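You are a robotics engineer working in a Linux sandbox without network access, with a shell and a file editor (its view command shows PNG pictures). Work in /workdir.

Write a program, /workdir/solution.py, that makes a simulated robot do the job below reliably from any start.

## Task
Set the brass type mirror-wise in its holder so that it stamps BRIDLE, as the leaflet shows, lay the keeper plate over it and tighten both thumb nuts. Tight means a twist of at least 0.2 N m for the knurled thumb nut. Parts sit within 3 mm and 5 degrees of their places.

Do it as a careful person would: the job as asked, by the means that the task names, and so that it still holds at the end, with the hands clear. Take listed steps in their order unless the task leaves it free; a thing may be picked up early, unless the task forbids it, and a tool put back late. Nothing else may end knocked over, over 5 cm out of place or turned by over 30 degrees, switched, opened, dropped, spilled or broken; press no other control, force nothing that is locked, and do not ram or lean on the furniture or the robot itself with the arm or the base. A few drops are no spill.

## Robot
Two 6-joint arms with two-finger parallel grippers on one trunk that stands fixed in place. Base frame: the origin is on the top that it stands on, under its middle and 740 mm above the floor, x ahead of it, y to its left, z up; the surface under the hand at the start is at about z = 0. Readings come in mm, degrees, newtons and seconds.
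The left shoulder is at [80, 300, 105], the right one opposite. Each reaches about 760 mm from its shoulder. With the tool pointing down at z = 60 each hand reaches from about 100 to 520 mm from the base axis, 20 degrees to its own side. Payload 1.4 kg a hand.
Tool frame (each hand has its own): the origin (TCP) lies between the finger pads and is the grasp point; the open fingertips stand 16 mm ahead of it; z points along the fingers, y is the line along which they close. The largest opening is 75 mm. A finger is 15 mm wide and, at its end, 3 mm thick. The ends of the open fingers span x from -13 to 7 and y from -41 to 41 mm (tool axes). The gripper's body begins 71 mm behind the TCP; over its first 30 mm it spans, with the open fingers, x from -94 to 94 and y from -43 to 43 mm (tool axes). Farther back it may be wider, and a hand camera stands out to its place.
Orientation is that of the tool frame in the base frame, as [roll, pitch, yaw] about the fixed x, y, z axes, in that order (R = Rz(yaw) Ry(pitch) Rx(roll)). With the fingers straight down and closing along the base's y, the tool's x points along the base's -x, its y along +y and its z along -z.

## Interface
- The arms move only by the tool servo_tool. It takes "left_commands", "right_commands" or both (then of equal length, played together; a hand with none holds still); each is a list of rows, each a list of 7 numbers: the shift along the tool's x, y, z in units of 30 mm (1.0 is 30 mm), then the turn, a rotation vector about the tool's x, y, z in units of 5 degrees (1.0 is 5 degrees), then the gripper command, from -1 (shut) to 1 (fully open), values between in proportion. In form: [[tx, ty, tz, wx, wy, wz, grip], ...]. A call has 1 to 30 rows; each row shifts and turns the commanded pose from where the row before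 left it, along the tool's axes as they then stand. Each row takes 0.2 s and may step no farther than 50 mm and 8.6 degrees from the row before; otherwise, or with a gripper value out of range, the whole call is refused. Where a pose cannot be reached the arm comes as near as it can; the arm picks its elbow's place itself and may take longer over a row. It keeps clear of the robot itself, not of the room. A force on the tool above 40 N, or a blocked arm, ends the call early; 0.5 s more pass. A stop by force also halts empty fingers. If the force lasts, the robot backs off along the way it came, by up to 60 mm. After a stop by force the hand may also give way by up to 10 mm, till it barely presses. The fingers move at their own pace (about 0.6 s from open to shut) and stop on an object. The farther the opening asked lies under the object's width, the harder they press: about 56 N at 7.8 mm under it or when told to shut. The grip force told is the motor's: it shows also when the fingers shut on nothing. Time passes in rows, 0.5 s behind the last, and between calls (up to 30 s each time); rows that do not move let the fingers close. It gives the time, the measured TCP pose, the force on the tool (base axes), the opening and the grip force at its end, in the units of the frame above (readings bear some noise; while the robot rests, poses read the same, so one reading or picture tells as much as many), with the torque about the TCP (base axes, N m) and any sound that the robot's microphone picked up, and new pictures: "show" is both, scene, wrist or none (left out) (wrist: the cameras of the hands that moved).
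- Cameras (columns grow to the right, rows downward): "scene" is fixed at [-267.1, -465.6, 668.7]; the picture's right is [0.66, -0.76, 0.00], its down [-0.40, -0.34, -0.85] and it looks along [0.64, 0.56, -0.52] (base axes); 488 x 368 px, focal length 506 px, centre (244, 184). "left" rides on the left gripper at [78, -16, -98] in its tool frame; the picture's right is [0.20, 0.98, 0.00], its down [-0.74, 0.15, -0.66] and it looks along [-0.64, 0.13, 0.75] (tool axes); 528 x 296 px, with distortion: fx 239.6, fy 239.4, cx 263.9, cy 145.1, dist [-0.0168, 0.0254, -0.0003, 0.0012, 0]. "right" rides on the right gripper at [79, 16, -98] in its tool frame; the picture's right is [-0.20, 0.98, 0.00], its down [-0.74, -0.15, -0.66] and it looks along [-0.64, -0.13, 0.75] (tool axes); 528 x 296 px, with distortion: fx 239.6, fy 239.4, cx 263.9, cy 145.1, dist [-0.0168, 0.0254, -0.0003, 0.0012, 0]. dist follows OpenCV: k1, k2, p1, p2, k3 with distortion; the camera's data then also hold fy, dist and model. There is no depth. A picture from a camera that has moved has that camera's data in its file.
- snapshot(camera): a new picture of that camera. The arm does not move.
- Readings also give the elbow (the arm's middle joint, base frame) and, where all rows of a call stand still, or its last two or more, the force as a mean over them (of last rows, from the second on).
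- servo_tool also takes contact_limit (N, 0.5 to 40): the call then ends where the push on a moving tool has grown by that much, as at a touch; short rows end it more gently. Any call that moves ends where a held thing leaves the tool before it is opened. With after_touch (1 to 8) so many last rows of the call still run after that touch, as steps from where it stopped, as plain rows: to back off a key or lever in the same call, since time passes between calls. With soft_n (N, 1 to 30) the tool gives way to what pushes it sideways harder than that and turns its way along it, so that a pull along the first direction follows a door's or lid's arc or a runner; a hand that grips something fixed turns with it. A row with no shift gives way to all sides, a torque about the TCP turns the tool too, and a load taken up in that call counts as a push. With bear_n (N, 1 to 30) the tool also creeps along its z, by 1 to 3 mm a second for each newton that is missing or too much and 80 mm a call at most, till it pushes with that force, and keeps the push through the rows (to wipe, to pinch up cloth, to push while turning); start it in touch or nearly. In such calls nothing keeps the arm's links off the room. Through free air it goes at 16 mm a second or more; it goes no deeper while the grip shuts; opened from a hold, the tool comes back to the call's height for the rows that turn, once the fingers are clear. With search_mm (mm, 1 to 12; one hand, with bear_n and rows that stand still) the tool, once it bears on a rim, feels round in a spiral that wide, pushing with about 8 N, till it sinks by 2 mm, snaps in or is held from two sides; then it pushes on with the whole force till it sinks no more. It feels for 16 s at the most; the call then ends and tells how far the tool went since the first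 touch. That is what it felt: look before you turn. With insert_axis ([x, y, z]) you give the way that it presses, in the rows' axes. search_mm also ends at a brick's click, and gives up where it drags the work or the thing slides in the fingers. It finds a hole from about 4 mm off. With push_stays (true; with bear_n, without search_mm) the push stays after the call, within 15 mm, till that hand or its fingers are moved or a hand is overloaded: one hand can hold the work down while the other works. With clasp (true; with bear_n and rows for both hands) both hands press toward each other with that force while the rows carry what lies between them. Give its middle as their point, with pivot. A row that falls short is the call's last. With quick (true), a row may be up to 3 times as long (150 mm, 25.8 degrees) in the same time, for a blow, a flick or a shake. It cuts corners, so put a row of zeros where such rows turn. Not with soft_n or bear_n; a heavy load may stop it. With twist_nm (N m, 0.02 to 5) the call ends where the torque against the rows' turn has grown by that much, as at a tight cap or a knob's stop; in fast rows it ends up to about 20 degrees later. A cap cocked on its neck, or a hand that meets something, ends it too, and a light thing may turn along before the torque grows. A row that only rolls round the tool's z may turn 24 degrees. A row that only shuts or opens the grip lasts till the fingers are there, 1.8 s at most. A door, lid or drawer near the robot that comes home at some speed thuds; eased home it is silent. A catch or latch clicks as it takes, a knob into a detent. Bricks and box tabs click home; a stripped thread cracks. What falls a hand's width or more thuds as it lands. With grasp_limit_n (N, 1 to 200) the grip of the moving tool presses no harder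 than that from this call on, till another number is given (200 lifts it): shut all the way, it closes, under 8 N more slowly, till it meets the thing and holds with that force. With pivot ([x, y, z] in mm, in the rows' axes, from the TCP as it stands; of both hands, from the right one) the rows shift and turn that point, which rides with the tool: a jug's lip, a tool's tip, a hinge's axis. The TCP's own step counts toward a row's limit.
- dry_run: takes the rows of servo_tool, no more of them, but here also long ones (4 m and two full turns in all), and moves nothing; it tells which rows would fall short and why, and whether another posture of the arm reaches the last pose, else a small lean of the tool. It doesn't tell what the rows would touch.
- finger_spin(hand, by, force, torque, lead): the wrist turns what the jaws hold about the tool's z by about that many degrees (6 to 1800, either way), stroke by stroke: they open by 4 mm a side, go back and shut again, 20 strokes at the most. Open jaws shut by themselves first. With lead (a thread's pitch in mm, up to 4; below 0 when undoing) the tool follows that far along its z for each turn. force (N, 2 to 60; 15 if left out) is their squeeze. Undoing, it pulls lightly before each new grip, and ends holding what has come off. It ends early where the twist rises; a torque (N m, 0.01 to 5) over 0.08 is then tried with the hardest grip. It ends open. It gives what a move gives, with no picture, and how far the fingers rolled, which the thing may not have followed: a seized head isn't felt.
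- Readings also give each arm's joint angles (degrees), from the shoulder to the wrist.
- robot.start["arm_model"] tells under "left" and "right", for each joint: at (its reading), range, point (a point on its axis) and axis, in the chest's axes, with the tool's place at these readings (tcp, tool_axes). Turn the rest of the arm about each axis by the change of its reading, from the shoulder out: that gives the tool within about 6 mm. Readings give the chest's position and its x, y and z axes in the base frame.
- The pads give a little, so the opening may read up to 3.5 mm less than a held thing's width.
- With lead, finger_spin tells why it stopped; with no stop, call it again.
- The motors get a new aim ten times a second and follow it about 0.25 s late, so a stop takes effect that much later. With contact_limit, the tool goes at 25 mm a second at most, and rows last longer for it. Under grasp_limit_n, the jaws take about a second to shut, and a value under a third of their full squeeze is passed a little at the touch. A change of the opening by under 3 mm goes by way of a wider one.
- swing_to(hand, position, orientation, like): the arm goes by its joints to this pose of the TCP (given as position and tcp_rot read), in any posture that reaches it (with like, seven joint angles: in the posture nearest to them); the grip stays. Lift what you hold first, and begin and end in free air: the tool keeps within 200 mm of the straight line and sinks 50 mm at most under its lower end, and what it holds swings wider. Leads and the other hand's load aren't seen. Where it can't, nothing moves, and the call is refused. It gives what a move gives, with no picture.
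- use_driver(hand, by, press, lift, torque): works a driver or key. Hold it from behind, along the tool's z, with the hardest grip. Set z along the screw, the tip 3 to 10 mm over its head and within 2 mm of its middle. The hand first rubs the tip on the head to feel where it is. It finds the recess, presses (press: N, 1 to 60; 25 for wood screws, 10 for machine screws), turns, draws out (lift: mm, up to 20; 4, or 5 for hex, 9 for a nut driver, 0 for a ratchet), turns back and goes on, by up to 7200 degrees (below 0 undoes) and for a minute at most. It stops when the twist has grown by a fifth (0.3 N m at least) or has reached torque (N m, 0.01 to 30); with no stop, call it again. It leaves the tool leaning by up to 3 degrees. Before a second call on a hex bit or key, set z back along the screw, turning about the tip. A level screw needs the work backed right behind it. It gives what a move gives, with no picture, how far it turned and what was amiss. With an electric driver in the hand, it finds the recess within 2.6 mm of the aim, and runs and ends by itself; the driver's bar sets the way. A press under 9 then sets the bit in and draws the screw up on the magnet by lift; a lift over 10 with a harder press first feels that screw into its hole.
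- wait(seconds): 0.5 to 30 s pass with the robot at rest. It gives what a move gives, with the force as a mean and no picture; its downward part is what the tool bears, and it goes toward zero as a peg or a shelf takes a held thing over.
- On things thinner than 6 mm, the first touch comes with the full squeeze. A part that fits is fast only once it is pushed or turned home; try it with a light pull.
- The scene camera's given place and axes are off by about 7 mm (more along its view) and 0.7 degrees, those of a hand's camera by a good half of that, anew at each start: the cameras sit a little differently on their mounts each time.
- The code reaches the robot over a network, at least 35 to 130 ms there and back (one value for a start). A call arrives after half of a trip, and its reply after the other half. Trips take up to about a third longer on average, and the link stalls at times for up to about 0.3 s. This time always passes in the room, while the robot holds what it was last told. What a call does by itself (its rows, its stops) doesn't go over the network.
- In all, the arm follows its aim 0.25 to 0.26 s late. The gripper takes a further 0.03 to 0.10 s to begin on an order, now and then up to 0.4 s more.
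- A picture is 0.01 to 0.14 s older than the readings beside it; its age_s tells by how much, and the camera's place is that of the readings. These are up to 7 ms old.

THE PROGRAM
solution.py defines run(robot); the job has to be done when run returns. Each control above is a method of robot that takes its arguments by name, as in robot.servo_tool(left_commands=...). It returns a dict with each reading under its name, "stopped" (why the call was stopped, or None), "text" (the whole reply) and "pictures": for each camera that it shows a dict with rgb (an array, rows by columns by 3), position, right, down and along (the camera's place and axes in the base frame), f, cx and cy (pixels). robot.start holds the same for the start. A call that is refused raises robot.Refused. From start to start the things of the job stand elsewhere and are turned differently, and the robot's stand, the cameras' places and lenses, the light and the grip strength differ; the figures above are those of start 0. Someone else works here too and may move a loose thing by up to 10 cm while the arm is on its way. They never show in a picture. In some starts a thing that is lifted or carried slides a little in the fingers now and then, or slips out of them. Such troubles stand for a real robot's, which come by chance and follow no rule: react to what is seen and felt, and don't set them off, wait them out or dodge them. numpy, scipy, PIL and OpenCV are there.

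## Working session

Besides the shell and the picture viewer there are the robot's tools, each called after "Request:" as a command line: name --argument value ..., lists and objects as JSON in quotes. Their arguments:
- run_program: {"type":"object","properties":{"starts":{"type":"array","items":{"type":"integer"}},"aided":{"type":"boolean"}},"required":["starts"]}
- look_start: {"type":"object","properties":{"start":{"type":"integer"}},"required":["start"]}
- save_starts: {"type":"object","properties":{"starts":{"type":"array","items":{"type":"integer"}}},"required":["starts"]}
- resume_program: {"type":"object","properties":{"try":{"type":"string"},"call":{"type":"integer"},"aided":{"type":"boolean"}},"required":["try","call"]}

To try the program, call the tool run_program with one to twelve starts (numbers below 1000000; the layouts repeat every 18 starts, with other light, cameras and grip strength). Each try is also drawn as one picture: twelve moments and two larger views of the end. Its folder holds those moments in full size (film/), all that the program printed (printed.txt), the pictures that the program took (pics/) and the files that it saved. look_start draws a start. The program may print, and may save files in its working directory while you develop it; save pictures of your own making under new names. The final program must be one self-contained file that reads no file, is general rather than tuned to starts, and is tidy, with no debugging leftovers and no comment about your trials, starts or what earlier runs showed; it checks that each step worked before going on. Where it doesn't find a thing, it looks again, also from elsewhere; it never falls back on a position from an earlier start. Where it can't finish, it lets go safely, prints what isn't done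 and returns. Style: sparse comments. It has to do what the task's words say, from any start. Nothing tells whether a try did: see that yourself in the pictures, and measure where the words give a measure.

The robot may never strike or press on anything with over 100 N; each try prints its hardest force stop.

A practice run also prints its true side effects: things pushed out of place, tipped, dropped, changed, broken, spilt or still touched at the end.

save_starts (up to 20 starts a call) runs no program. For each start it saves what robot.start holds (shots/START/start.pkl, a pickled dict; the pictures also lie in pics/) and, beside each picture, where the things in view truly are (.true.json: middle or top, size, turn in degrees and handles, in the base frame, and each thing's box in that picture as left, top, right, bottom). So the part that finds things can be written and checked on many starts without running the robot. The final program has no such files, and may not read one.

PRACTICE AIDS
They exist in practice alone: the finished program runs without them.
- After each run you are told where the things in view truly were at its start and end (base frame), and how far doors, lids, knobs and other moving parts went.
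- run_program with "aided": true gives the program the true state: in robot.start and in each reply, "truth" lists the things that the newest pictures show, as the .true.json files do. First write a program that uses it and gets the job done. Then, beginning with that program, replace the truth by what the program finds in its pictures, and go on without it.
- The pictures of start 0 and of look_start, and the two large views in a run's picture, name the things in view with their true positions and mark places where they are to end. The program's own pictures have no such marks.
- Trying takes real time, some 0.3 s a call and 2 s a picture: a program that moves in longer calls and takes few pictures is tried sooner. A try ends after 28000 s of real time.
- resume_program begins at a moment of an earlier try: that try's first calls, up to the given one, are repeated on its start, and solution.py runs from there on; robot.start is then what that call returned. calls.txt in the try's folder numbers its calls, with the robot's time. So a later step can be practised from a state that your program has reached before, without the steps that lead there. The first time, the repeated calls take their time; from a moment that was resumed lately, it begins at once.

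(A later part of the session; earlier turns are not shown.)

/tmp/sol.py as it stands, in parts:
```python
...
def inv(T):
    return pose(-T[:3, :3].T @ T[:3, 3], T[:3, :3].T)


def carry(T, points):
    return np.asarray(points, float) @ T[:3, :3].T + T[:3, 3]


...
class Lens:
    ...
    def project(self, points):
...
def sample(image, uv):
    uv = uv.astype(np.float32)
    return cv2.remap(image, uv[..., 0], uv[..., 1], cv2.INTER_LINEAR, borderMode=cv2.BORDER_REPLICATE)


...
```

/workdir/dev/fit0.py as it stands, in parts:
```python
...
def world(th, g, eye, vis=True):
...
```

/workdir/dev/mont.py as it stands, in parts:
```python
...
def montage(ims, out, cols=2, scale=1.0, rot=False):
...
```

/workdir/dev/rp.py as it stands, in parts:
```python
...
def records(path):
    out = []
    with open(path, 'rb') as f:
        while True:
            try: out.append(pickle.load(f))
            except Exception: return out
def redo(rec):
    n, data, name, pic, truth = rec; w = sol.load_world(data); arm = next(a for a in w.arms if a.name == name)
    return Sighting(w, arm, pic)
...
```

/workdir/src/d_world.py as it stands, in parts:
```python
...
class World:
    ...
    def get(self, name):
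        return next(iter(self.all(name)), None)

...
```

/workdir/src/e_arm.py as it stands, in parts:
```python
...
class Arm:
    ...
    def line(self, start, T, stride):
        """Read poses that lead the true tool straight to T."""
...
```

```bash
cd /workdir; cut -c1-420 runs/014_start0/printed.txt
```

```text
  [0] pic 1 l 0.6s 
  [0] pic 2 r 0.6s 
  [5] pic 3 r 2.0s holder 1.0,-2.6,-0.5,1 | leaflet@534,135,-90 | E 0.1,-3.2,-0.1,1 | L 1.6,-3.3,-0.1,0 | nut -0.0,-2.0,-0.2,0 hints [('block', [494.0, 311.0])]
[5] choose_grasp 
[5] pick nut left at [477.96 205.  ] grasp [ 0.  0. 90.] cost 0
  [8] pic 4 l 0.6s holder 0.8,-2.4,-0.5,1 | E 0.0,-3.3,-0.1,1 | nut! hints [('block', [491.0, 310.0]), ('block', [440.0, 433.0])]
  [10] pic 5 l 0.5s nut!! | D 2.1,5.2,-0.1,2 hints [('block', [491.0, 310.0]), ('block', [403.0, 375.0]), ('block', [263.0, 436.0])]
  [13] pic 6 r 0.4s leaflet@534,137,-89 | nut!! | I -3.6,-1.6,-0.1,2 | H -1.1,-4.3,-0.1,2 hints [('block', [491.0, 310.0]), ('block', [403.0, 375.0]), ('block', [263.0, 436.0])]
  [15] pic 7 r 0.6s holder 0.1,-2.3,-0.6,0 | E -0.3,-2.8,-0.1,0 | nut!! | H -0.2,-3.6,-0.1,1 | plate -0.9,-3.1,-0.5,0 | B -0.4,-3.9,-0.1,0 hints [('block', [491.0, 310.0]), ('block', [403.0, 375.0]), ('block', [263.0, 436.0])]
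  [17] pic 8 r 0.1s nut!! | H -0.3,-3.6,-0.1,1 | nut -2.8,-2.0,-0.2,0 hints [('block', [491.0, 310.0]), ('block', [403.0, 375.0]), ('block', [263.0, 436.0])]
[17] choose_grasp 
[17] pick nut right at [ 435.16 -256.02] grasp [0. 0. 0.] cost 0
  [19] pic 9 r 0.1s nut!! | I -2.8,-2.6,-0.2,1 | nut -2.1,-2.3,-0.2,0 hints [('block', [491.0, 310.0]), ('block', [403.0, 375.0]), ('block', [263.0, 436.0])]
    [20] move [ 0.95 -2.81 -4.04 -0.77  0.59  0.68] -> [ 1.23 -0.58  0.16 -0.26 -0.19 -0.21] F [-1.5  0.1 -0.1] 
    [21] move [  1.23  -0.58 -47.34  -0.26  -0.19  -0.21] -> [-2.68  0.6  -1.55  0.07  0.12 -0.22] F [ 0.2 -0.3 -0.2] {'contact_limit': 22}
    [22] move [-2.68  0.6  -6.55  0.07  0.12 -0.22] -> [ 1.07 -0.26  1.81  0.08 -0.28 -0.32] F [ 0.5 -0.3  2.5] 
    [23] move [ 1.07 -0.26  1.81  0.08 -0.28 -0.32] -> [ 1.46  0.54  1.92  0.17 -0.38 -0.02] F [-0.2 -0.1  0.4] 
    [24] move [ 1.46  0.54  1.92  0.17 -0.38 -0.02] -> [ 1.16  0.04  1.81  0.17 -0.28 -0.02] F [-0.1  1.  -0.9] 
    [25] move [ 1.16  0.04  1.81  0.17 -0.28 -0.02] -> [-1.33 -0.35  0.37  0.17  0.22 -0.02] F [-0.9  0.6 -0.6] 
    [26] move [-1.33 -0.35  0.37  0.17  0.22 -0.02] -> [-0.53  0.35 -0.74  0.08  0.32  0.08] F [ 1.   0.7 -1.1] 
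    [28] move [ 0.    0.   55.52  0.    0.    0.  ] -> [-0.49 -0.05  4.26  0.03 -0.1  -0.01] F [-0.7 -0.6 -1.8] 
[28] set_aside [220. -40.] 0
   [29] stopped: stopped in row 9 (right hand): the held thing left the tool; the commanded pose is now the measured one
Trying again: the nut slipped out of the hand.
  [32] pic 10 r 0.3s holder 0.1,-2.4,-0.5,0 | L 0.2,-2.8,-0.2,1 | nut!! | plate -1.0,-3.1,-0.4,0 | B -0.7,-3.7,-0.1,0 hints [('block', [491.0, 310.0]), ('block', [403.0, 375.0]), ('block', [263.0, 436.0])]
  [35] pic 11 l 0.4s holder 0.6,-1.8,-0.5,-0 | nut!! | D 1.4,1.3,-0.2,0 | T 0.8,-0.2,-0.1,-0 | nut 1.5,-1.1,-0.2,0 hints [('block', [263.0, 436.0]), ('block', [497.0, 305.0])]
[35] choose_grasp 
[35] pick nut left at [498.48 272.92] grasp [ -0.  -0. -90.] cost 0
  [37] pic 12 l 0.3s holder 0.4,-1.8,-0.5,0 | E 0.0,-1.9,-0.1,-0 | L 0.5,-2.2,-0.2,1 | nut!! | plate -0.4,-2.2,-0.5,0 | nut 1.5,-1.2,-0.2,0 hints [('block', [263.0, 436.0])]
    [38] move [-3.74  1.65  0.3   0.57  0.08  0.1 ] -> [ 1.54 -0.2   4.75  0.09 -0.73  0.23] F [-1.8  0.4 -0.7] 
    [39] move [ 1.54 -0.2   4.75  0.09 -0.73  0.23] -> [-1.07  0.09 -1.   -0.14  0.26  0.33] F [ 1.9  0.  -0.2] 
    [40] move [ -1.07   0.09 -48.5   -0.14   0.26   0.33] -> [-0.68  0.54 -6.4   0.03  0.67 -0.09] F [ 1.2 -0.6  0.9] {'contact_limit': 22}
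    [41] move [ -0.68   0.54 -11.4    0.03   0.67  -0.09] -> [ 0.44 -0.15 -0.12 -0.06  0.07 -0.18] F [-1.1 -0.5  0.1] 
    [43] move [ 0.   0.  55.1  0.   0.   0. ] -> [ 0.18 -0.1   9.39 -0.08 -0.6   0.1 ] F [-1.2  0.4 -1.4] 
    [44] move [0.   0.   9.52 0.   0.   0.  ] -> [ 0.06  0.07 -0.58 -0.01  0.1  -0.1 ] F [-0.2  0.  -0.7] 
[60, 70, 80, 90, 100, 110, 120, 130, 140, 150, 160, 170, 180, 190, 200, 210, 220, 230, 240, 250, 260, 270, 280]
280 [  3.71  15.54 100.79  61.03  89.67 105.59]
  [46] pic 13 l 0.4s holder 0.4,-1.8,-0.4,0 | leaflet@534,134,-89 | E 0.2,-1.9,-0.1,-0 | nut!! | plate -0.1,-2.1,-0.5,0 | nut* 0.3,-1.0,-1.6,0 | R 0.6,-0.9,-0.1,-0 hints [('block', [263.0, 436.0])]
[([413.0, 232.0, 72.0], -175.0, 0, {}), ([373.0, -81.0, 15.0], -120.0, 180, {})]
    [47] move [ 1.92  2.31 -8.48 -0.23 -0.41  0.48] -> [ 0.2  -1.3  -2.17 -0.06  0.23 -0.04] F [ 0.9 -0.5 -0.2] {'contact_limit': 22}
  [48] pic 14 l 0.3s holder 0.4,-1.7,-0.4,0 | leaflet@534,134,-89 | E 0.2,-1.9,-0.1,-0 | nut!! | plate -0.1,-2.1,-0.5,-0 | nut* 0.1,-0.6,-1.9,0 | R 0.6,-1.0,-0.1,-1 hints [('block', [263.0, 436.0])]
nut [-101.21   -0.19   49.21] rot [  0.25   0.29 -79.97] 26.2 [([415.0, 235.0, 66.0], -174.0, 0, {}), ([373.0, -81.0, 15.0], -120.0, 180, {})]
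== checkpoint 48 over stud
    [49] move [ 0.29 -1.11 -9.21 -0.29  0.25 -0.04] -> [-1.15 -0.1  -3.43 -0.3   0.75  0.05] F [-0.9 -0.7  0. ] 
    [50] move [-1.15 -0.1  -3.43 -0.3   0.75  0.05] -> [-0.31 -0.38  1.34 -0.02 -0.1  -0.14] F [ 0.3 -0.7 -0.2] 
    [51] move [-0.31 -0.38  1.34 -0.02 -0.1  -0.14] -> [ 0.19 -0.28  1.5   0.02 -0.29 -0.14] F [-0.9 -0.3 -0.9] 
    [52] move [ 0.19 -0.28  1.5   0.02 -0.29 -0.14] -> [-0.33  0.96  0.07 -0.04 -0.    0.15] F [ 2.9  0.3 -0.5] 
    [53] move [-0.33  0.96  0.07 -0.04 -0.    0.15] -> [-0.33 -0.    0.22  0.   -0.2  -0.04] F [ 0.2  0.4 -0.5] 
  [54] pic 15 l 0.4s holder 0.3,-1.7,-0.4,0 | leaflet@534,134,-90 | E 0.2,-1.9,-0.1,-0 | nut!! | plate -0.0,-2.1,-0.5,-0 | nut* -0.2,-0.6,-1.3,0 | R 0.7,-1.1,-0.1,-1 hints [('block', [263.0, 436.0])]
nut [-100.12    0.58   39.79] rot [ -0.15   0.12 -79.98] [([416.0, 234.0, 56.0], -174.0, 0, {}), ([373.0, -81.0, 15.0], -120.0, 180, {})]
    [55] press -> nut [-100.01   -0.45   34.29] rot [ -0.07   0.24 -80.08] F [1.3 0.3 1. ] M [ 0.    0.06 -0.01] 
    [56] press -> nut [-100.94   -0.36   32.4 ] rot [ -0.06   0.14 -79.98] F [0.  0.2 5.4] M [0.11 0.02 0.05] 
  [57] pic 16 l 0.4s holder 0.3,-1.7,-0.4,0 | leaflet@534,134,-90 | E 0.2,-1.9,-0.0,-0 | nut!! | plate -0.0,-2.2,-0.6,-0 | nut* 0.7,-0.8,-1.5,0 | R 0.7,-1.1,-0.1,-1 hints [('block', [263.0, 436.0])]
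nut [-100.92   -0.44   32.66] rot [ -0.1    0.25 -79.98] [([414.0, 235.0, 49.0], -174.0, 0, {}), ([373.0, -81.0, 15.0], -120.0, 180, {})]
== checkpoint 57 on stud
    [58] press -> nut [-100.22   -0.57   32.95] rot [   0.45   -0.13 -123.88] F [0.6 0.6 2.3] M [0.2  0.41 0.  ] 
chest axes: [[1.0, 0.0, 0.0], [0.0, 1.0, 0.0], [0.0, 0.0, 1.0]]
    [59] press -> nut [-100.38   -0.41   32.64] rot [   0.92   -0.48 -169.21] F [0.2 0.1 0.2] M [0.19 0.23 0.05] 
chest axes: [[1.0, 0.0, 0.0], [0.0, 1.0, 0.0], [0.0, 0.0, 1.0]]
    [60] press -> nut [-100.12    0.16   32.61] rot [  0.23  -0.79 145.62] F [-1.9 -0.5  2.8] M [ 0.02 -0.05  0.01] 
chest axes: [[1.0, 0.0, 0.0], [0.0, 1.0, 0.0], [0.0, 0.0, 1.0]]
    [61] press -> nut [-100.01   -0.74   32.53] rot [ -0.08  -0.71 100.33] F [1.8 0.4 0.2] M [-0.09  0.31  0.05] 
chest axes: [[1.0, 0.0, 0.0], [0.0, 1.0, 0.0], [0.0, 0.0, 1.0]]
  [62] pic 17 l 0.2s holder 0.2,-1.7,-0.4,0 | E 0.3,-1.8,-0.1,-0 | nut!! | plate 0.0,-2.1,-0.5,-0 | B -0.3,-2.7,-0.1,0 | nut* 1.2,-2.0,-1.0,0 | R 0.7,-1.3,-0.1,-0 hints [('block', [263.0, 436.0])]
nut [-99.63   0.08  32.1 ] rot [ -0.11  -0.86 100.39] [([414.0, 235.0, 48.0], 6.0, 0, {}), ([373.0, -81.0, 15.0], -120.0, 180, {})]
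== checkpoint 62 turned
['time_s: 181.0', 'left_position: [414.6, 233.2, 51.0]', 'left_tcp_rot: [178.6, 1.8, 104.5]', 'left_contact_force: [0.6, 0.1, 1.1]', 'left_mean force: [0.85, -0.26, 0.21]', 'left_moment: [-0.02, 0.0, -0.02]', 'left_gripper_width: 42.0', 'left_finger_force: 0.0', 'left_joint angles: [16.3, 23.8, 0.0, 92.4, 61.7, 89.1, -59.2]', 'left_elbow: [180.6, 266.8, 344.4]', 'fingers rolled: 900.0', 'strokes: 6']
  [65] pic 18 l 0.2s holder 0.4,-2.5,-0.4,0 | E 0.5,-2.5,-0.1,-0 | nut!! | plate 0.3,-2.7,-0.5,-0 | B -0.1,-3.2,-0.1,0 | nut 0.7,-0.3,1.8,0 | R 1.2,-2.0,-0.1,-0 hints [('block', [263.0, 436.0])]
[([414.0, 235.0, 46.0], -174.0, 0, {}), ([373.0, -81.0, 15.0], -120.0, 180, {})]
== checkpoint 65 spun
['time_s: 249.2', 'left_position: [413.7, 232.7, 48.5]', 'left_tcp_rot: [178.1, 1.3, 76.4]', 'left_contact_force: [0.3, -0.3, 0.2]', 'left_mean force: [0.28, -0.09, 0.21]', 'left_moment: [-0.01, -0.01, 0.01]', 'left_gripper_width: 63.8', 'left_finger_force: 0.1', 'left_joint angles: [17.2, 19.6, 0.0, 98.8, 59.6, 88.8, -86.4]', 'left_elbow: [165.4, 265.2, 352.6]', 'fingers rolled: 750.0', 'strokes: 5']
  [67] pic 19 l 0.4s holder 0.3,-2.6,-0.3,0 | L 0.6,-2.9,-0.1,1 | plate 0.1,-2.7,-0.4,-0 | nut -0.2,-0.1,3.6,0 hints [('block', [263.0, 436.0])]
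[([415.0, 235.0, 44.0], 155.0, 0, {}), ([373.0, -81.0, 15.0], -120.0, 180, {})]
== checkpoint 67 spun
   [68] stopped: the grip shut on nothing
['time_s: 280.5', 'left_position: [434.1, 251.3, 44.8]', 'left_tcp_rot: [-175.3, 5.0, -113.8]', 'left_contact_force: [3.5, 2.0, 1.0]', 'left_moment: [-0.03, 0.03, 0.02]', 'left_gripper_width: 24.7', 'left_finger_force: 1.7', 'left_joint angles: [2.5, 22.5, 0.0, 95.4, 55.9, 93.0, 68.3]', 'left_elbow: [182.7, 297.4, 349.0]', 'fingers rolled: 9.0', 'strokes: 1', 'stopped: the grip shut on nothing']
  [69] pic 20 l 0.4s holder 2.3,-2.6,-0.3,-1 | leaflet@535,134,-90 | nut 1.3,-5.6,3.3,0 hints [('block', [263.0, 436.0])]
[([411.0, 235.0, 44.0], 157.0, 0, {}), ([373.0, -81.0, 15.0], -120.0, 180, {})]
== checkpoint 69 spun
   [70] stopped: the jaws are shut, and hold nothing
['time_s: 285.2', 'left_position: [440.0, 256.1, 45.3]', 'left_tcp_rot: [-174.7, 6.2, -113.1]', 'left_contact_force: [1.2, 1.6, 0.3]', 'left_mean force: [1.43, 1.84, -0.03]', 'left_moment: [0.03, -0.05, 0.01]', 'left_gripper_width: 0.0', 'left_finger_force: 16.1', 'left_joint angles: [2.1, 22.7, 0.0, 94.9, 55.1, 93.8, 68.5]', 'left_elbow: [184.3, 293.1, 348.3]', 'fingers rolled: 0.0', 'strokes: 0', 'stopped: the jaws
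  [71] pic 21 l 0.4s holder 0.7,-3.0,-0.2,-0 | leaflet@535,134,-90 | nut 2.2,-5.2,3.3,0 | R 1.2,-2.0,-0.0,-1 hints [('block', [263.0, 436.0])]
[([409.0, 234.0, 44.0], 157.0, 0, {}), ([373.0, -81.0, 15.0], -120.0, 180, {})]
== checkpoint 71 spun
calls 71 real 731s of which robot 718s
```

```bash
cd /workdir; cut -c1-520 runs/014_start11/printed.txt | head -120
```

```text
  [0] pic 1 l 0.9s 
  [0] pic 2 r 0.8s 
  [5] pic 3 r 1.8s holder 4.8,1.8,-0.4,-0 | leaflet@490,140,-90
  [7] pic 4 r 0.6s holder 8.1,2.4,-0.4,-0 | leaflet@494,140,-91 | plate 6.8,3.9,-0.6,-1 | nut 7.1,4.5,-0.2,0 hints [('block', [448.0, -165.0]), ('block', [227.0, 344.0])]
[7] choose_grasp 
[7] pick plate left at [241.84 188.86] grasp [0. 0. 0.] cost 0
  [10] pic 5 l 0.3s holder 6.9,1.5,-0.5,-1 | plate 5.9,3.0,-0.5,-1 | nut 6.0,3.7,-0.1,0 hints [('block', [448.0, -165.0]), ('block', [227.0, 344.0])]
    [11] move [-1.79 -6.73 -0.12 -0.33  0.19 -5.84] -> [ 0.25 -0.73  0.97 -0.34  0.18 -0.14] F [-0.3  0.5 -0.1] 
    [12] move [  0.25  -0.73 -39.54  -0.34   0.18  -0.14] -> [-0.44  0.82 -1.8   0.28  0.31  0.56] F [-0.3  0.7 -0.5] {'contact_limit': 22}
    [13] move [-0.44  0.82 -6.8   0.28  0.31  0.56] -> [ 0.24 -0.02 -0.15 -0.17 -0.14  0.27] F [-0.5 -0.2  1.3] 
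    [15] move [ 0.    0.   46.11  0.    0.    0.  ] -> [-0.59 -0.01  5.06 -0.33 -0.27  0.11] F [-0.4  0.4 -2.9] 
  [17] pic 6 l 0.8s holder 6.4,2.4,-0.5,-1 | leaflet@492,140,-91 | plate* 5.5,4.3,-0.0,-0 hints [('block', [448.0, -165.0]), ('block', [227.0, 344.0]), ('block', [252.0, 121.0]), ('block', [435.0, -143.0])]
plate [ 3.12  1.25 56.98] rot [ 0.11 -1.06  0.46] 45.4 [([367.0, 130.0, 70.0], -90.0, 1, {})]
== checkpoint 17 hover
    [18] move [-1.17  2.86 -8.97  1.06  0.1  -0.61] -> [ 1.88  0.39 -1.22  0.21 -0.32 -0.01] F [ 1.4 -1.5 -1.4] 
    [19] move [ 1.88  0.39 -1.22  0.21 -0.32 -0.01] -> [ 1.19 -1.53 -0.43 -0.39 -0.25  0.19] F [-1.2  1.6 -2. ] 
    [20] move [ 1.19 -1.53 -0.43 -0.39 -0.25  0.19] -> [-0.81  0.27 -0.1   0.05  0.1   0.09] F [-0.3 -0.5 -1.8] 
  [21] pic 7 l 0.9s holder 6.4,2.2,-0.5,-1 | leaflet@492,140,-91 | plate* 6.3,3.1,-0.4,-1 hints [('block', [448.0, -165.0]), ('block', [227.0, 344.0]), ('block', [435.0, -143.0]), ('block', [252.0, 121.0])]
plate [ 0.03  0.99 47.63] rot [ 0.09 -0.03 -0.26] [([366.0, 134.0, 61.0], -90.0, 0, {})]
    [22] move [-0.94  0.04 -7.63  0.03  0.09  0.1 ] -> [-1.08 -0.31 -0.23  0.14  0.17  0.1 ] F [-1.5 -0.1 -1.7] 
    [23] move [-1.08 -0.31 -0.23  0.14  0.17  0.1 ] -> [ 0.52 -0.22  0.65  0.02 -0.01  0.2 ] F [ 0.4 -0.2 -1.7] 
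  [24] pic 8 l 0.3s holder 6.4,2.2,-0.5,-1 | leaflet@492,140,-91 | plate* 6.0,2.5,0.2,-1 hints [('block', [448.0, -165.0]), ('block', [227.0, 344.0]), ('block', [435.0, -143.0]), ('block', [253.0, 121.0])]
plate [-0.3  -0.3  39.15] rot [ 0.05  0.01 -0.47] [([365.0, 135.0, 52.0], -90.0, 0, {})]
    [25] press -> plate [ 1.16  0.45 32.57] rot [-0.04  0.12 -0.07] F [ 1.1  0.1 -0.7] M [0.01 0.01 0.  ] 
    [26] press -> plate [ 0.92  0.17 22.49] rot [-0.04  0.12 -0.07] F [-0.3 -0.2  5. ] M [-0.09 -0.08  0.01] 
  [27] pic 9 l 0.3s holder 6.4,2.3,-0.5,-1 | plate* 5.8,2.5,-0.7,-1 hints [('block', [448.0, -165.0]), ('block', [227.0, 344.0]), ('block', [435.0, -143.0]), ('block', [259.0, 122.0])]
plate [ 0.85  0.46 22.27] rot [-0.02  0.11 -0.03] [([366.0, 134.0, 36.0], -90.0, 0, {})]
    [30] move [ 0.    0.   33.35  0.    0.    0.  ] -> [-1.29  0.85  3.17 -0.    0.   -0.01] F [ 2.5 -0.9  0.9] 
  [31] pic 10 l 0.9s holder 5.7,1.6,-0.5,-1 | plate 6.0,2.7,-0.1,-1 hints [('block', [448.0, -165.0]), ('block', [227.0, 344.0]), ('block', [435.0, -143.0]), ('block', [251.0, 120.0])]
[([366.0, 134.0, 33.0], -90.0, 0, {})]
[31] choose_grasp 
[31] pick nut left at [187.08 213.53] grasp [0. 0. 0.] cost 0
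  [33] pic 11 l 0.8s holder 5.9,2.5,-0.3,-1 | plate 5.9,2.6,-0.4,-1 | nut 5.2,4.1,-0.2,0 hints [('block', [448.0, -165.0]), ('block', [435.0, -143.0]), ('block', [249.0, 468.0]), ('block', [229.0, 349.0]), ('block', [351.0, 448.0])]
    [34] move [  0.13  -0.01 -50.22  -0.19  -0.12   0.12] -> [ 0.67 -1.02 -0.63  0.14  0.16 -0.09] F [-1.3  0.  -0.4] {'contact_limit': 22}
    [35] move [ 0.67 -1.02 -5.63  0.14  0.16 -0.09] -> [-1.13 -0.04  0.38  0.25  0.25 -0.19] F [0.2 0.  0.6] 
Trying again: the nut slipped out of the hand.
  [40] pic 12 l 1.2s D 5.8,5.2,-0.1,-1 | E 4.6,5.1,-0.1,1 | T 4.8,4.4,-0.1,-1 hints [('nut', [187.0, 214.0]), ('block', [448.0, -165.0]), ('block', [435.0, -143.0]), ('block', [249.0, 468.0]), ('block', [351.0, 448.0]), ('block', [243.0, 282.0])]
  [43] pic 13 r 0.4s B 0.8,1.4,-0.1,-1 | H 0.7,3.1,-0.1,-1 | L -0.6,2.1,-0.1,-2 hints [('nut', [187.0, 214.0]), ('block', [249.0, 468.0]), ('block', [351.0, 448.0]), ('block', [243.0, 282.0])]
  [45] pic 14 r 0.2s plate 17.5,2.0,-0.4,-3 | I 2.2,2.0,-0.1,0 | nut 2.3,2.5,-0.2,0 | nut 2.9,2.7,-0.2,0 hints [('block', [249.0, 468.0]), ('block', [351.0, 448.0]), ('block', [243.0, 282.0])]
[45] choose_grasp 
[45] pick nut left at [185.86 213.73] grasp [0. 0. 0.] cost 0
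  [48] pic 15 l 0.4s holder 6.0,2.5,-0.2,-0 | plate 9.9,2.2,-0.7,-4 | E 5.0,4.0,-0.1,-0 | nut 3.0,2.8,-0.2,0 hints [('block', [249.0, 468.0]), ('block', [351.0, 448.0]), ('block', [243.0, 282.0]), ('block', [223.0, 443.0])]
    [49] move [ 3.3   1.37 -0.66 -0.58 -0.16 -0.22] -> [ 0.08  0.15  0.09 -0.1   0.59 -0.21] F [-0.4 -0.1  0.6] 
    [50] move [  0.08   0.15 -47.44  -0.1    0.59  -0.21] -> [-2.15 -1.34 -0.03  0.08  0.02 -0.16] F [-0.2  0.5  0.4] {'contact_limit': 22}
    [51] move [-2.15 -1.34 -5.03  0.08  0.02 -0.16] -> [-0.14 -1.07 -0.31 -0.02  0.03  0.35] F [-1.1  1.3  0.1] 
    [53] move [ 0.    0.   55.08  0.    0.    0.  ] -> [ 0.55  0.31  3.97 -0.11 -0.22  0.14] F [-1.3  0.7 -1.3] 
[0, 10, 20, 30, 40, 50, 60, 70, 80, 90, 100, 110, 120, 130, 140, 150, 160, 170, 180, 190, 200, 330, 340, 350]
200 [  5.42   6.31 111.92  61.83  89.95 109.11]
  [55] pic 16 l 0.2s holder 6.0,2.6,-0.2,-0 | plate 6.6,2.7,-0.7,-0 | nut* 6.1,3.5,-1.2,0 hints [('block', [249.0, 468.0]), ('block', [351.0, 448.0]), ('block', [223.0, 443.0])]
[([363.0, 236.0, 73.0], -64.0, 1, {}), ([132.0, -70.0, 15.0], 79.0, 0, {})]
    [56] move [ 2.53 -2.1  -9.62  0.7   0.18  0.08] -> [-2.19 -0.13 -2.83  0.25  0.28  0.18] F [-0.6  0.8 -0.1] {'contact_limit': 22}
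  [57] pic 17 l 0.2s holder 6.0,2.6,-0.2,-0 | plate 6.4,1.8,-0.7,-0 | nut* 6.0,1.9,-1.1,0 hints [('block', [249.0, 468.0]), ('block', [351.0, 448.0]), ('block', [223.0, 443.0])]
nut [-100.27    2.52   49.74] rot [   0.14   -0.4  -160.14] 25.7 [([368.0, 236.0, 66.0], -64.0, 1, {}), ([132.0, -70.0, 15.0], 79.0, 0, {})]
== checkpoint 57 over stud
    [58] move [-2.46 -0.4  -9.76  0.4   0.14  0.14] -> [ 0.02  0.04  1.09 -0.14 -0.19 -0.36] F [ 1.8  0.3 -0.3] 
    [59] move [ 0.02  0.04  1.09 -0.14 -0.19 -0.36] -> [-0.09 -0.03  1.29 -0.05 -0.17  0.04] F [-0.1 -0.1 -0.7] 
    [60] move [-0.09 -0.03  1.29 -0.05 -0.17  0.04] -> [ 0.21 -0.13  1.09 -0.05 -0.17  0.04] F [ 0.8 -0.2 -0.3] 
    [61] move [ 0.21 -0.13  1.09 -0.05 -0.17  0.04] -> [-0.08 -0.25  0.78 -0.19  0.   -0.16] F [-0.8  0.2 -1. ] 
  [62] pic 18 l 0.1s holder 6.0,2.5,-0.2,-0 | plate 6.5,2.0,-0.6,0 | nut* 6.7,2.6,-1.6,0 hints [('block', [249.0, 468.0]), ('block', [351.0, 448.0]), ('block', [223.0, 443.0])]
nut [-100.07    0.2    39.27] rot [  -0.07    0.16 -159.92] [([365.0, 235.0, 56.0], -64.0, 1, {}), ([132.0, -70.0, 15.0], 79.0, 0, {})]
    [63] press -> nut [-100.9    -0.17   34.87] rot [   0.03    0.19 -159.82] F [-0.2 -0.1  0.7] M [ 0.    0.06 -0.01] 
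    [64] press -> nut [-100.21   -0.28   32.37] rot [   0.22    0.24 -160.02] F [-1.4  0.8  3.5] M [ 0.02 -0.41  0.03] 
  [65] pic 19 l 0.2s holder 6.0,2.6,-0.2,-0 | plate 6.5,2.1,-0.6,0 | nut* 6.2,3.1,-1.5,0 hints [('block', [249.0, 468.0]), ('block', [351.0, 448.0]), ('block', [223.0, 443.0])]
nut [-100.55   -0.27   32.46] rot [   0.35    0.17 -159.95] [([365.0, 235.0, 49.0], -64.0, 0, {}), ([132.0, -70.0, 15.0], 79.0, 0, {})]
== checkpoint 65 on stud
['time_s: 179.7', 'left_position: [363.0, 230.9, 56.1]', 'left_tcp_rot: [179.5, -0.9, 66.7]', 'left_contact_force: [0.5, -0.6, -0.3]', 'left_mean force: [0.41, -0.22, -0.19]', 'left_moment: [-0.01, 0.01, 0.0]', 'left_gripper_width: 75.0', 'left_finger_force: 0.0', 'left_joint angles: [21.5, 9.0, 0.0, 110.9, 59.5, 90.9, -91.8]', 'left_elbow: [116.3, 276.7, 364.5]', 'fingers rolled: 580.0', 'strokes: 4']
  [68] pic 20 l 0.2s holder 6.0,2.2,-0.1,-0 | plate 6.0,2.0,-0.7,-0 | nut 6.4,3.1,0.9,0 hints [('block', [249.0, 468.0]), ('block', [351.0, 448.0]), ('block', [223.0, 443.0])]
[([365.0, 235.0, 47.0], 73.0, 0, {}), ([132.0, -70.0, 15.0], 79.0, 0, {})]
== checkpoint 68 spun
   [69] stopped: the twist at the wrist rose to the torque asked for
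['time_s: 255.2', 'left_position: [371.1, 229.0, 50.9]', 'left_tcp_rot: [178.1, -0.6, 81.1]', 'left_contact_force: [-0.6, -1.3, 0.3]', 'left_mean force: [-0.52, 0.04, -0.29]', 'left_moment: [0.01, -0.02, 0.03]', 'left_gripper_width: 74.7', 'left_finger_force: 0.1', 'left_joint angles: [21.1, 12.3, 0.0, 108.1, 57.9, 91.0, -77.7]', 'left_elbow: [132.9, 270.5, 365.2]', 'fingers rolled: 22.0', 'strokes: 2', 'stopped: the twist at the wrist rose to the torque asked for']
  [70] pic 21 l 0.2s holder 6.0,2.3,-0.1,-0 | plate 6.7,0.3,-0.7,1 | nut 6.3,3.0,0.9,0 hints [('block', [249.0, 468.0]), ('block', [351.0, 448.0]), ('block', [223.0, 443.0])]
[([365.0, 235.0, 47.0], 73.0, 0, {}), ([132.0, -70.0, 15.0], 79.0, 0, {})]
== checkpoint 70 spun
   [71] stopped: the twist at the wrist rose to the torque asked for
['time_s: 303.9', 'left_position: [361.9, 231.0, 48.0]', 'left_tcp_rot: [-179.9, 0.0, -99.2]', 'left_contact_force: [0.0, 0.4, -0.1]', 'left_mean force: [0.63, -0.24, 0.03]', 'left_moment: [0.0, -0.01, 0.04]', 'left_gripper_width: 75.3', 'left_finger_force: 0.1', 'left_joint angles: [4.7, 10.7, 0.0, 110.6, 58.5, 90.0, 85.5]', 'left_elbow: [128.4, 292.8, 364.9]', 'fingers rolled: 1.0', 'strokes: 2', 'stopped: the twist at the wrist rose to the torque asked for']
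Traceback (most recent call last):
  File "solution.py", line 1726, in run
    nut_test(job, first)
    ~~~~~~~~^^^^^^^^^^^^
  File "solution.py", line 1752, in nut_test
    job.look(arm); print(tr('nut')); checkpoint(job, 'spun')
    ~~~~~~~~^^^^^
  File "solution.py", line 1274, in look
    sighting = arm.look()
  File "solution.py", line 1229, in look
    self.play([], 1, self.aim, show='wrist')
    ~~~~~~~~~^^^^^^^^^^^^^^^^^^^^^^^^^^^^^^^
  File "solution.py", line 1122, in play
    if self.call('servo_tool', **{self.name + '_commands': rows[first:first + 30]}, **wanted):
       ~~~~~~~~~^^^^^^^^^^^^^^^^^^^^^^^^^^^^^^^^^^^^^^^^^^^^^^^^^^^^^^^^^^^^^^^^^^^^^^^^^^^^^
  File "solution.py", line 1127, in call
    self.reply = getattr(self.robot, control)(**arguments)
                 ~~~~~~~~~~~~~~~~~~~~~~~~~~~~^^^^^^^^^^^^^
  File "solution.py", line 1627, in call
    t = time.time(); r = getattr(s.robot, name)(**kw); s.inside += time.time() - t; s.n += 1; s.keep(name, kw, r)
                         ~~~~~~~~~~~~~~~~~~~~~~^^^^^^
Refused: 1.008 is not a number from -1 to 1
calls 71 real 715s of which robot 700s
```

```bash
cd /workdir; cut -c1-560 runs/014_start1/printed.txt | grep -v "move \[" | tail -42 | head -30; cd dev; python3 rp.py 014_start11 2 -2 19 20 21 12
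```

```text
nut [-100.06   -0.16   50.35] rot [  0.27  -0.16 109.96] 26.1 [([415.0, 235.0, 66.0], -97.0, 1, {}), ([310.0, 26.0, 15.0], -30.0, 0, {})]
== checkpoint 46 over stud
  [49] pic 14 l 0.3s holder 3.6,6.5,-0.3,-1 | plate 3.5,5.4,-0.4,-2 | nut* 5.4,5.4,-1.7,0 | E 6.6,3.9,0.1,-1 hints [('block', [465.0, -100.0]), ('block', [334.0, -121.0]), ('block', [425.0, -168.0]), ('block', [460.0, -68.0]), ('block', [297.0, 125.0]), ('block', [432.0, 366.0]), ('block', [520.0, 452.0])]
nut [-99.84   0.54  40.58] rot [  0.16  -0.25 110.27] [([416.0, 236.0, 57.0], -96.0, 1, {}), ([310.0, 26.0, 15.0], -30.0, 0, {})]
    [50] press -> nut [-98.81   0.    33.16] rot [ -0.4   -0.09 110.08] F [ 0.3  1.  -0.9] M [ 0.06 -0.33 -0.04] 
    [51] press -> nut [-100.04    0.3    32.47] rot [ -0.4   -0.09 110.08] F [-3.3  0.7  6.3] M [ 0.08 -0.28  0.06] 
  [52] pic 15 l 0.2s holder 3.6,6.4,-0.3,-1 | plate 3.5,5.4,-0.4,-2 | nut* 6.1,6.5,-1.5,0 | E 6.6,3.8,0.1,-1 hints [('block', [465.0, -100.0]), ('block', [334.0, -121.0]), ('block', [425.0, -168.0]), ('block', [460.0, -68.0]), ('block', [297.0, 125.0]), ('block', [432.0, 366.0]), ('block', [520.0, 452.0])]
nut [-100.1     0.16   32.76] rot [ -0.44  -0.08 109.98] [([415.0, 235.0, 49.0], -97.0, 0, {}), ([310.0, 26.0, 15.0], -30.0, 0, {})]
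== checkpoint 52 on stud
['time_s: 165.0', 'left_position: [418.6, 234.3, 53.7]', 'left_tcp_rot: [-177.9, 1.1, 67.2]', 'left_contact_force: [-0.7, -0.1, -0.3]', 'left_mean force: [-0.04, 0.0, -0.27]', 'left_moment: [-0.01, 0.0, 0.0]', 'left_gripper_width: 74.9', 'left_finger_force: 0.2', 'left_joint angles: [16.9, 22.4, 0.0, 93.9, 65.9, 89.1, -95.9]', 'left_elbow: [173.1, 264.1, 349.8]', 'fingers rolled: 635.0', 'strokes: 5']
  [55] pic 16 l 0.1s holder 3.5,6.0,-0.3,-1 | nut 0.0,7.3,-0.3,0 | plate 3.4,5.3,-0.4,-2 | nut 6.0,6.6,0.7,0 | E 6.5,3.9,0.0,-1 hints [('block', [465.0, -100.0]), ('block', [334.0, -121.0]), ('block', [425.0, -168.0]), ('block', [460.0, -68.0]), ('block', [297.0, 125.0]), ('block', [432.0, 366.0]), ('block', [520.0, 452.0])]
[([415.0, 235.0, 47.0], -15.0, 0, {}), ([310.0, 26.0, 15.0], -30.0, 0, {})]
== checkpoint 55 spun
['time_s: 232.2', 'left_position: [417.7, 235.0, 51.9]', 'left_tcp_rot: [-177.6, 1.0, 68.5]', 'left_contact_force: [-0.6, 0.5, -0.6]', 'left_mean force: [0.21, 0.02, -0.09]', 'left_moment: [0.0, -0.03, 0.01]', 'left_gripper_width: 75.1', 'left_finger_force: 0.1', 'left_joint angles: [16.9, 22.7, 0.0, 93.8, 66.0, 89.2, -94.7]', 'left_elbow: [175.4, 262.5, 347.8]', 'fingers rolled: 236.0', 'strokes: 3']
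Traceback (most recent call last):
  File "solution.py", line 1726, in run
    nut_test(job, first)
    ~~~~~~~~^^^^^^^^^^^^
  File "solution.py", line 1752, in nut_test
    job.look(arm); print(tr('nut')); checkpoint(job, 'spun')
    ~~~~~~~~^^^^^
  File "solution.py", line 1274, in look
    sighting = arm.look()
  File "solution.py", line 1229, in look
    self.play([], 1, self.aim, show='wrist')
    ~~~~~~~~~^^^^^^^^^^^^^^^^^^^^^^^^^^^^^^^
  File "solution.py", line 1122, in play
    if self.call('servo_tool', **{self.name + '_commands': rows[first:first + 30]}, **wanted):
       ~~~~~~~~~^^^^^^^^^^^^^^^^^^^^^^^^^^^^^^^^^^^^^^^^^^^^^^^^^^^^^^^^^^^^^^^^^^^^^^^^^^^^^
  File "solution.py", line 1127, in call
19 holder 6.0,2.6,-0.2,-0 | plate 6.5,2.1,-0.6,0 | nut* 6.2,3.1,-1.5,0 hints [('block', [249.0, 468.0]), ('block', [351.0, 448.0]), ('block', [223.0, 443.0])]
20 holder 6.0,2.2,-0.1,-0 | plate 6.0,2.0,-0.7,-0 | nut 6.4,3.1,0.9,0 hints [('block', [249.0, 468.0]), ('block', [351.0, 448.0]), ('block', [223.0, 443.0])]
21 holder 6.0,2.3,-0.1,-0 | plate 6.7,0.3,-0.7,1 | nut 6.3,3.0,0.9,0 hints [('block', [249.0, 468.0]), ('block', [351.0, 448.0]), ('block', [223.0, 443.0])]
12 D 5.8,5.2,-0.1,-1 | E 4.6,5.1,-0.1,1 | T 4.8,4.4,-0.1,-1 hints [('nut', [187.0, 214.0]), ('block', [448.0, -165.0]), ('block', [435.0, -143.0]), ('block', [249.0, 468.0]), ('block', [351.0, 448.0]), ('block', [243.0, 282.0])]
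```

View /tmp/m.png

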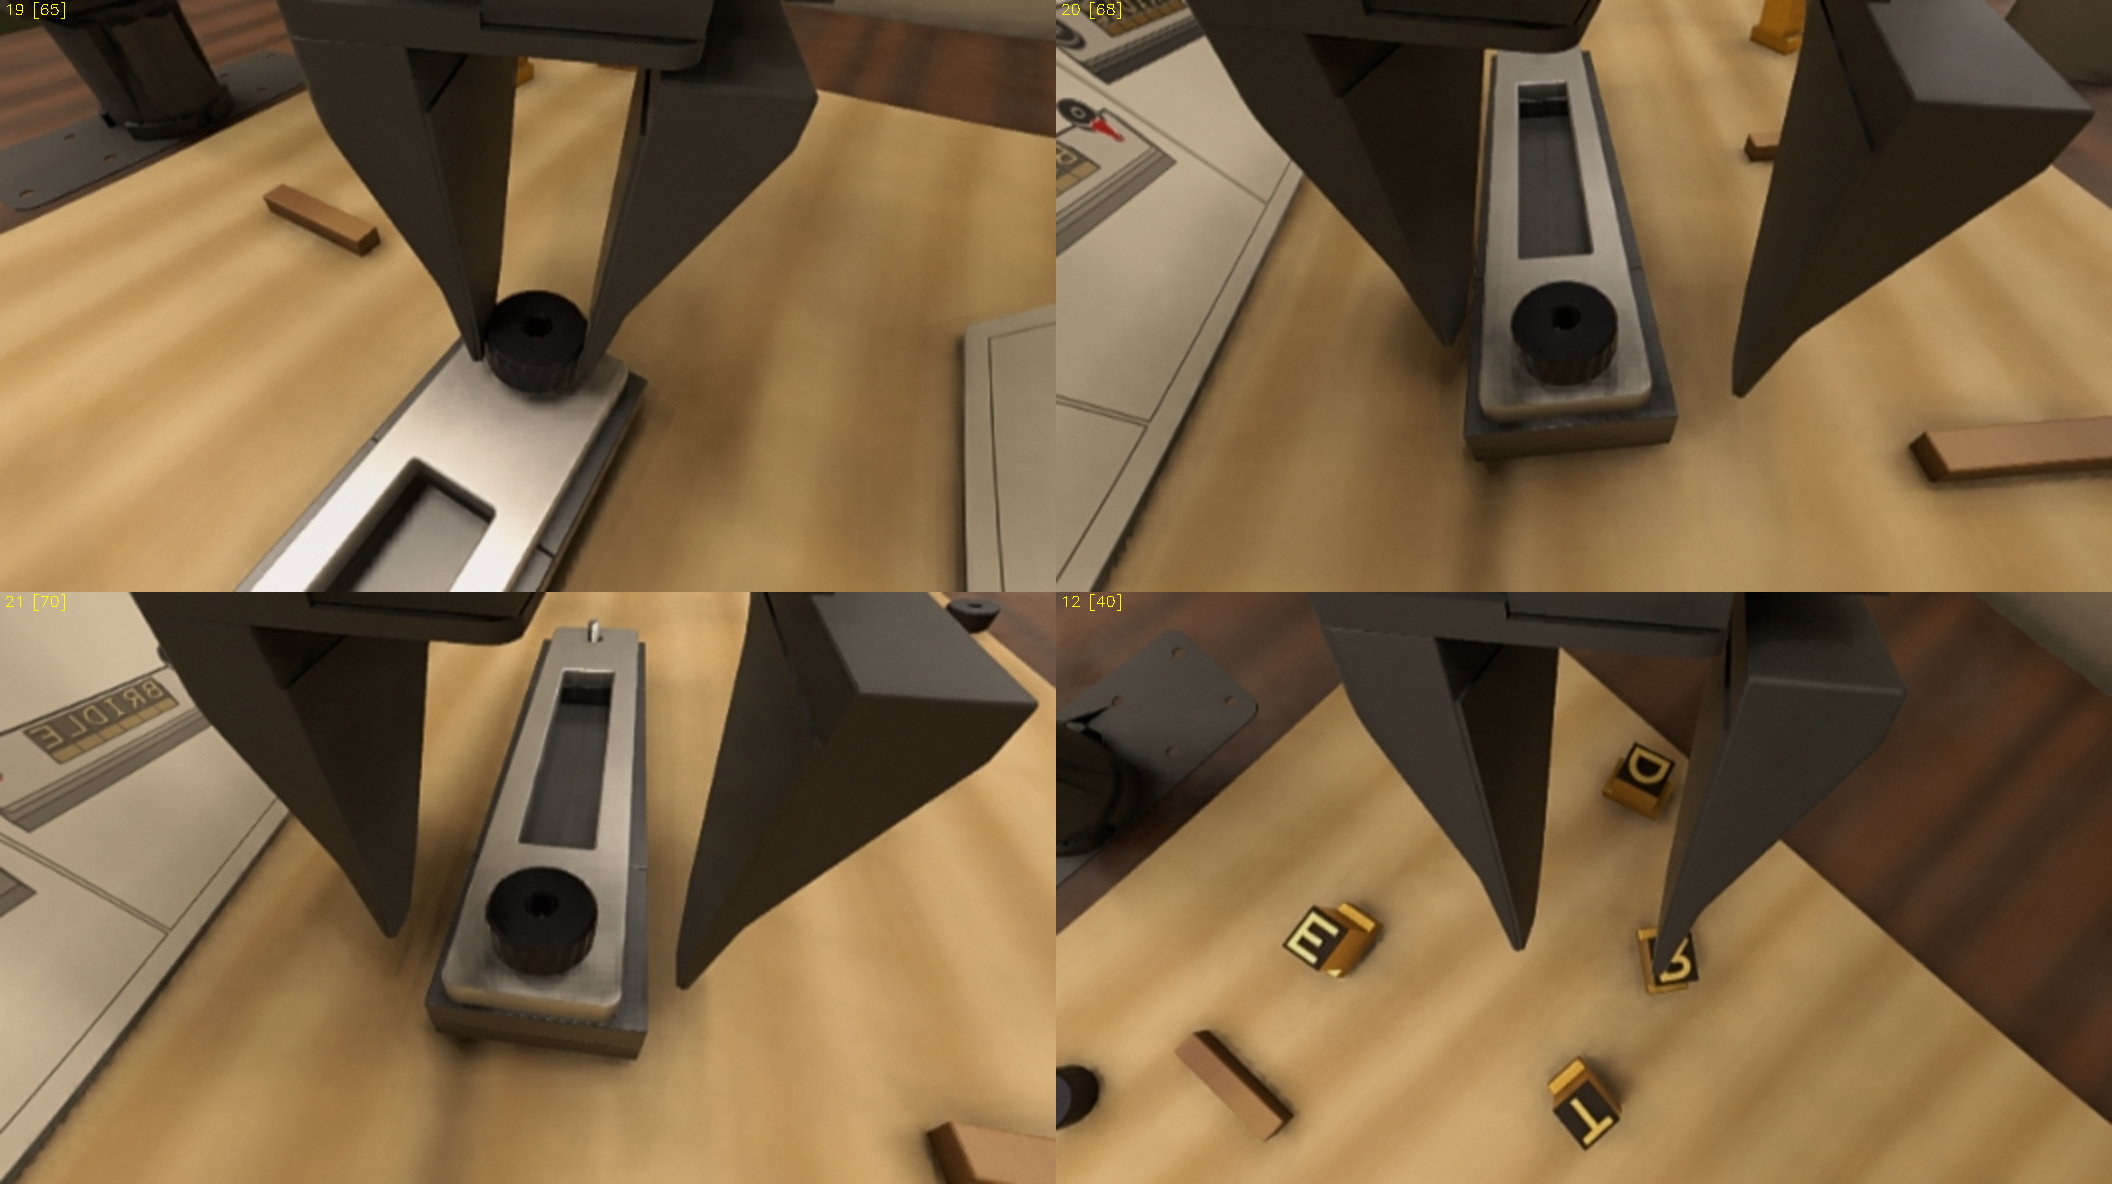

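```bash
cd /workdir/dev; cat > t13.py <<'E'
from rp import *
ims=[]
for run,ids in (('014_start11',(12,15,11,10)),('014_start1',(9,10,11,12))):
    R=records(f'/workdir/runs/{run}/sight.pkl')
    for i in ids:
        S=redo(R[i-1]); h=S.world.get('holder').pose
        k=3; xs=np.arange(-170,90,1/k); ys=np.arange(-170,-90,1/k); x,y=np.meshgrid(xs,ys)
        P=carry(inv(S.arm.camera)@h, np.dstack([x,y,np.full_like(x,10)]))
        im=sample(R[i-1][3]['rgb'],S.view.project(P))[...,::-1].copy()
        for v in range(-170,90,10): cv2.line(im,(int((v+170)*k),0),(int((v+170)*k),12 if v%50 else 30),(255,0,0),1)
        for v in range(-170,-90,10): cv2.line(im,(0,int((v+170)*k)),(12 if v!=-130 else 30,int((v+170)*k)),(255,0,0),1)
        ims.append(im)
montage(ims,'/tmp/m.png',2)
E
python3 t13.py
```

```text
(no output)
```

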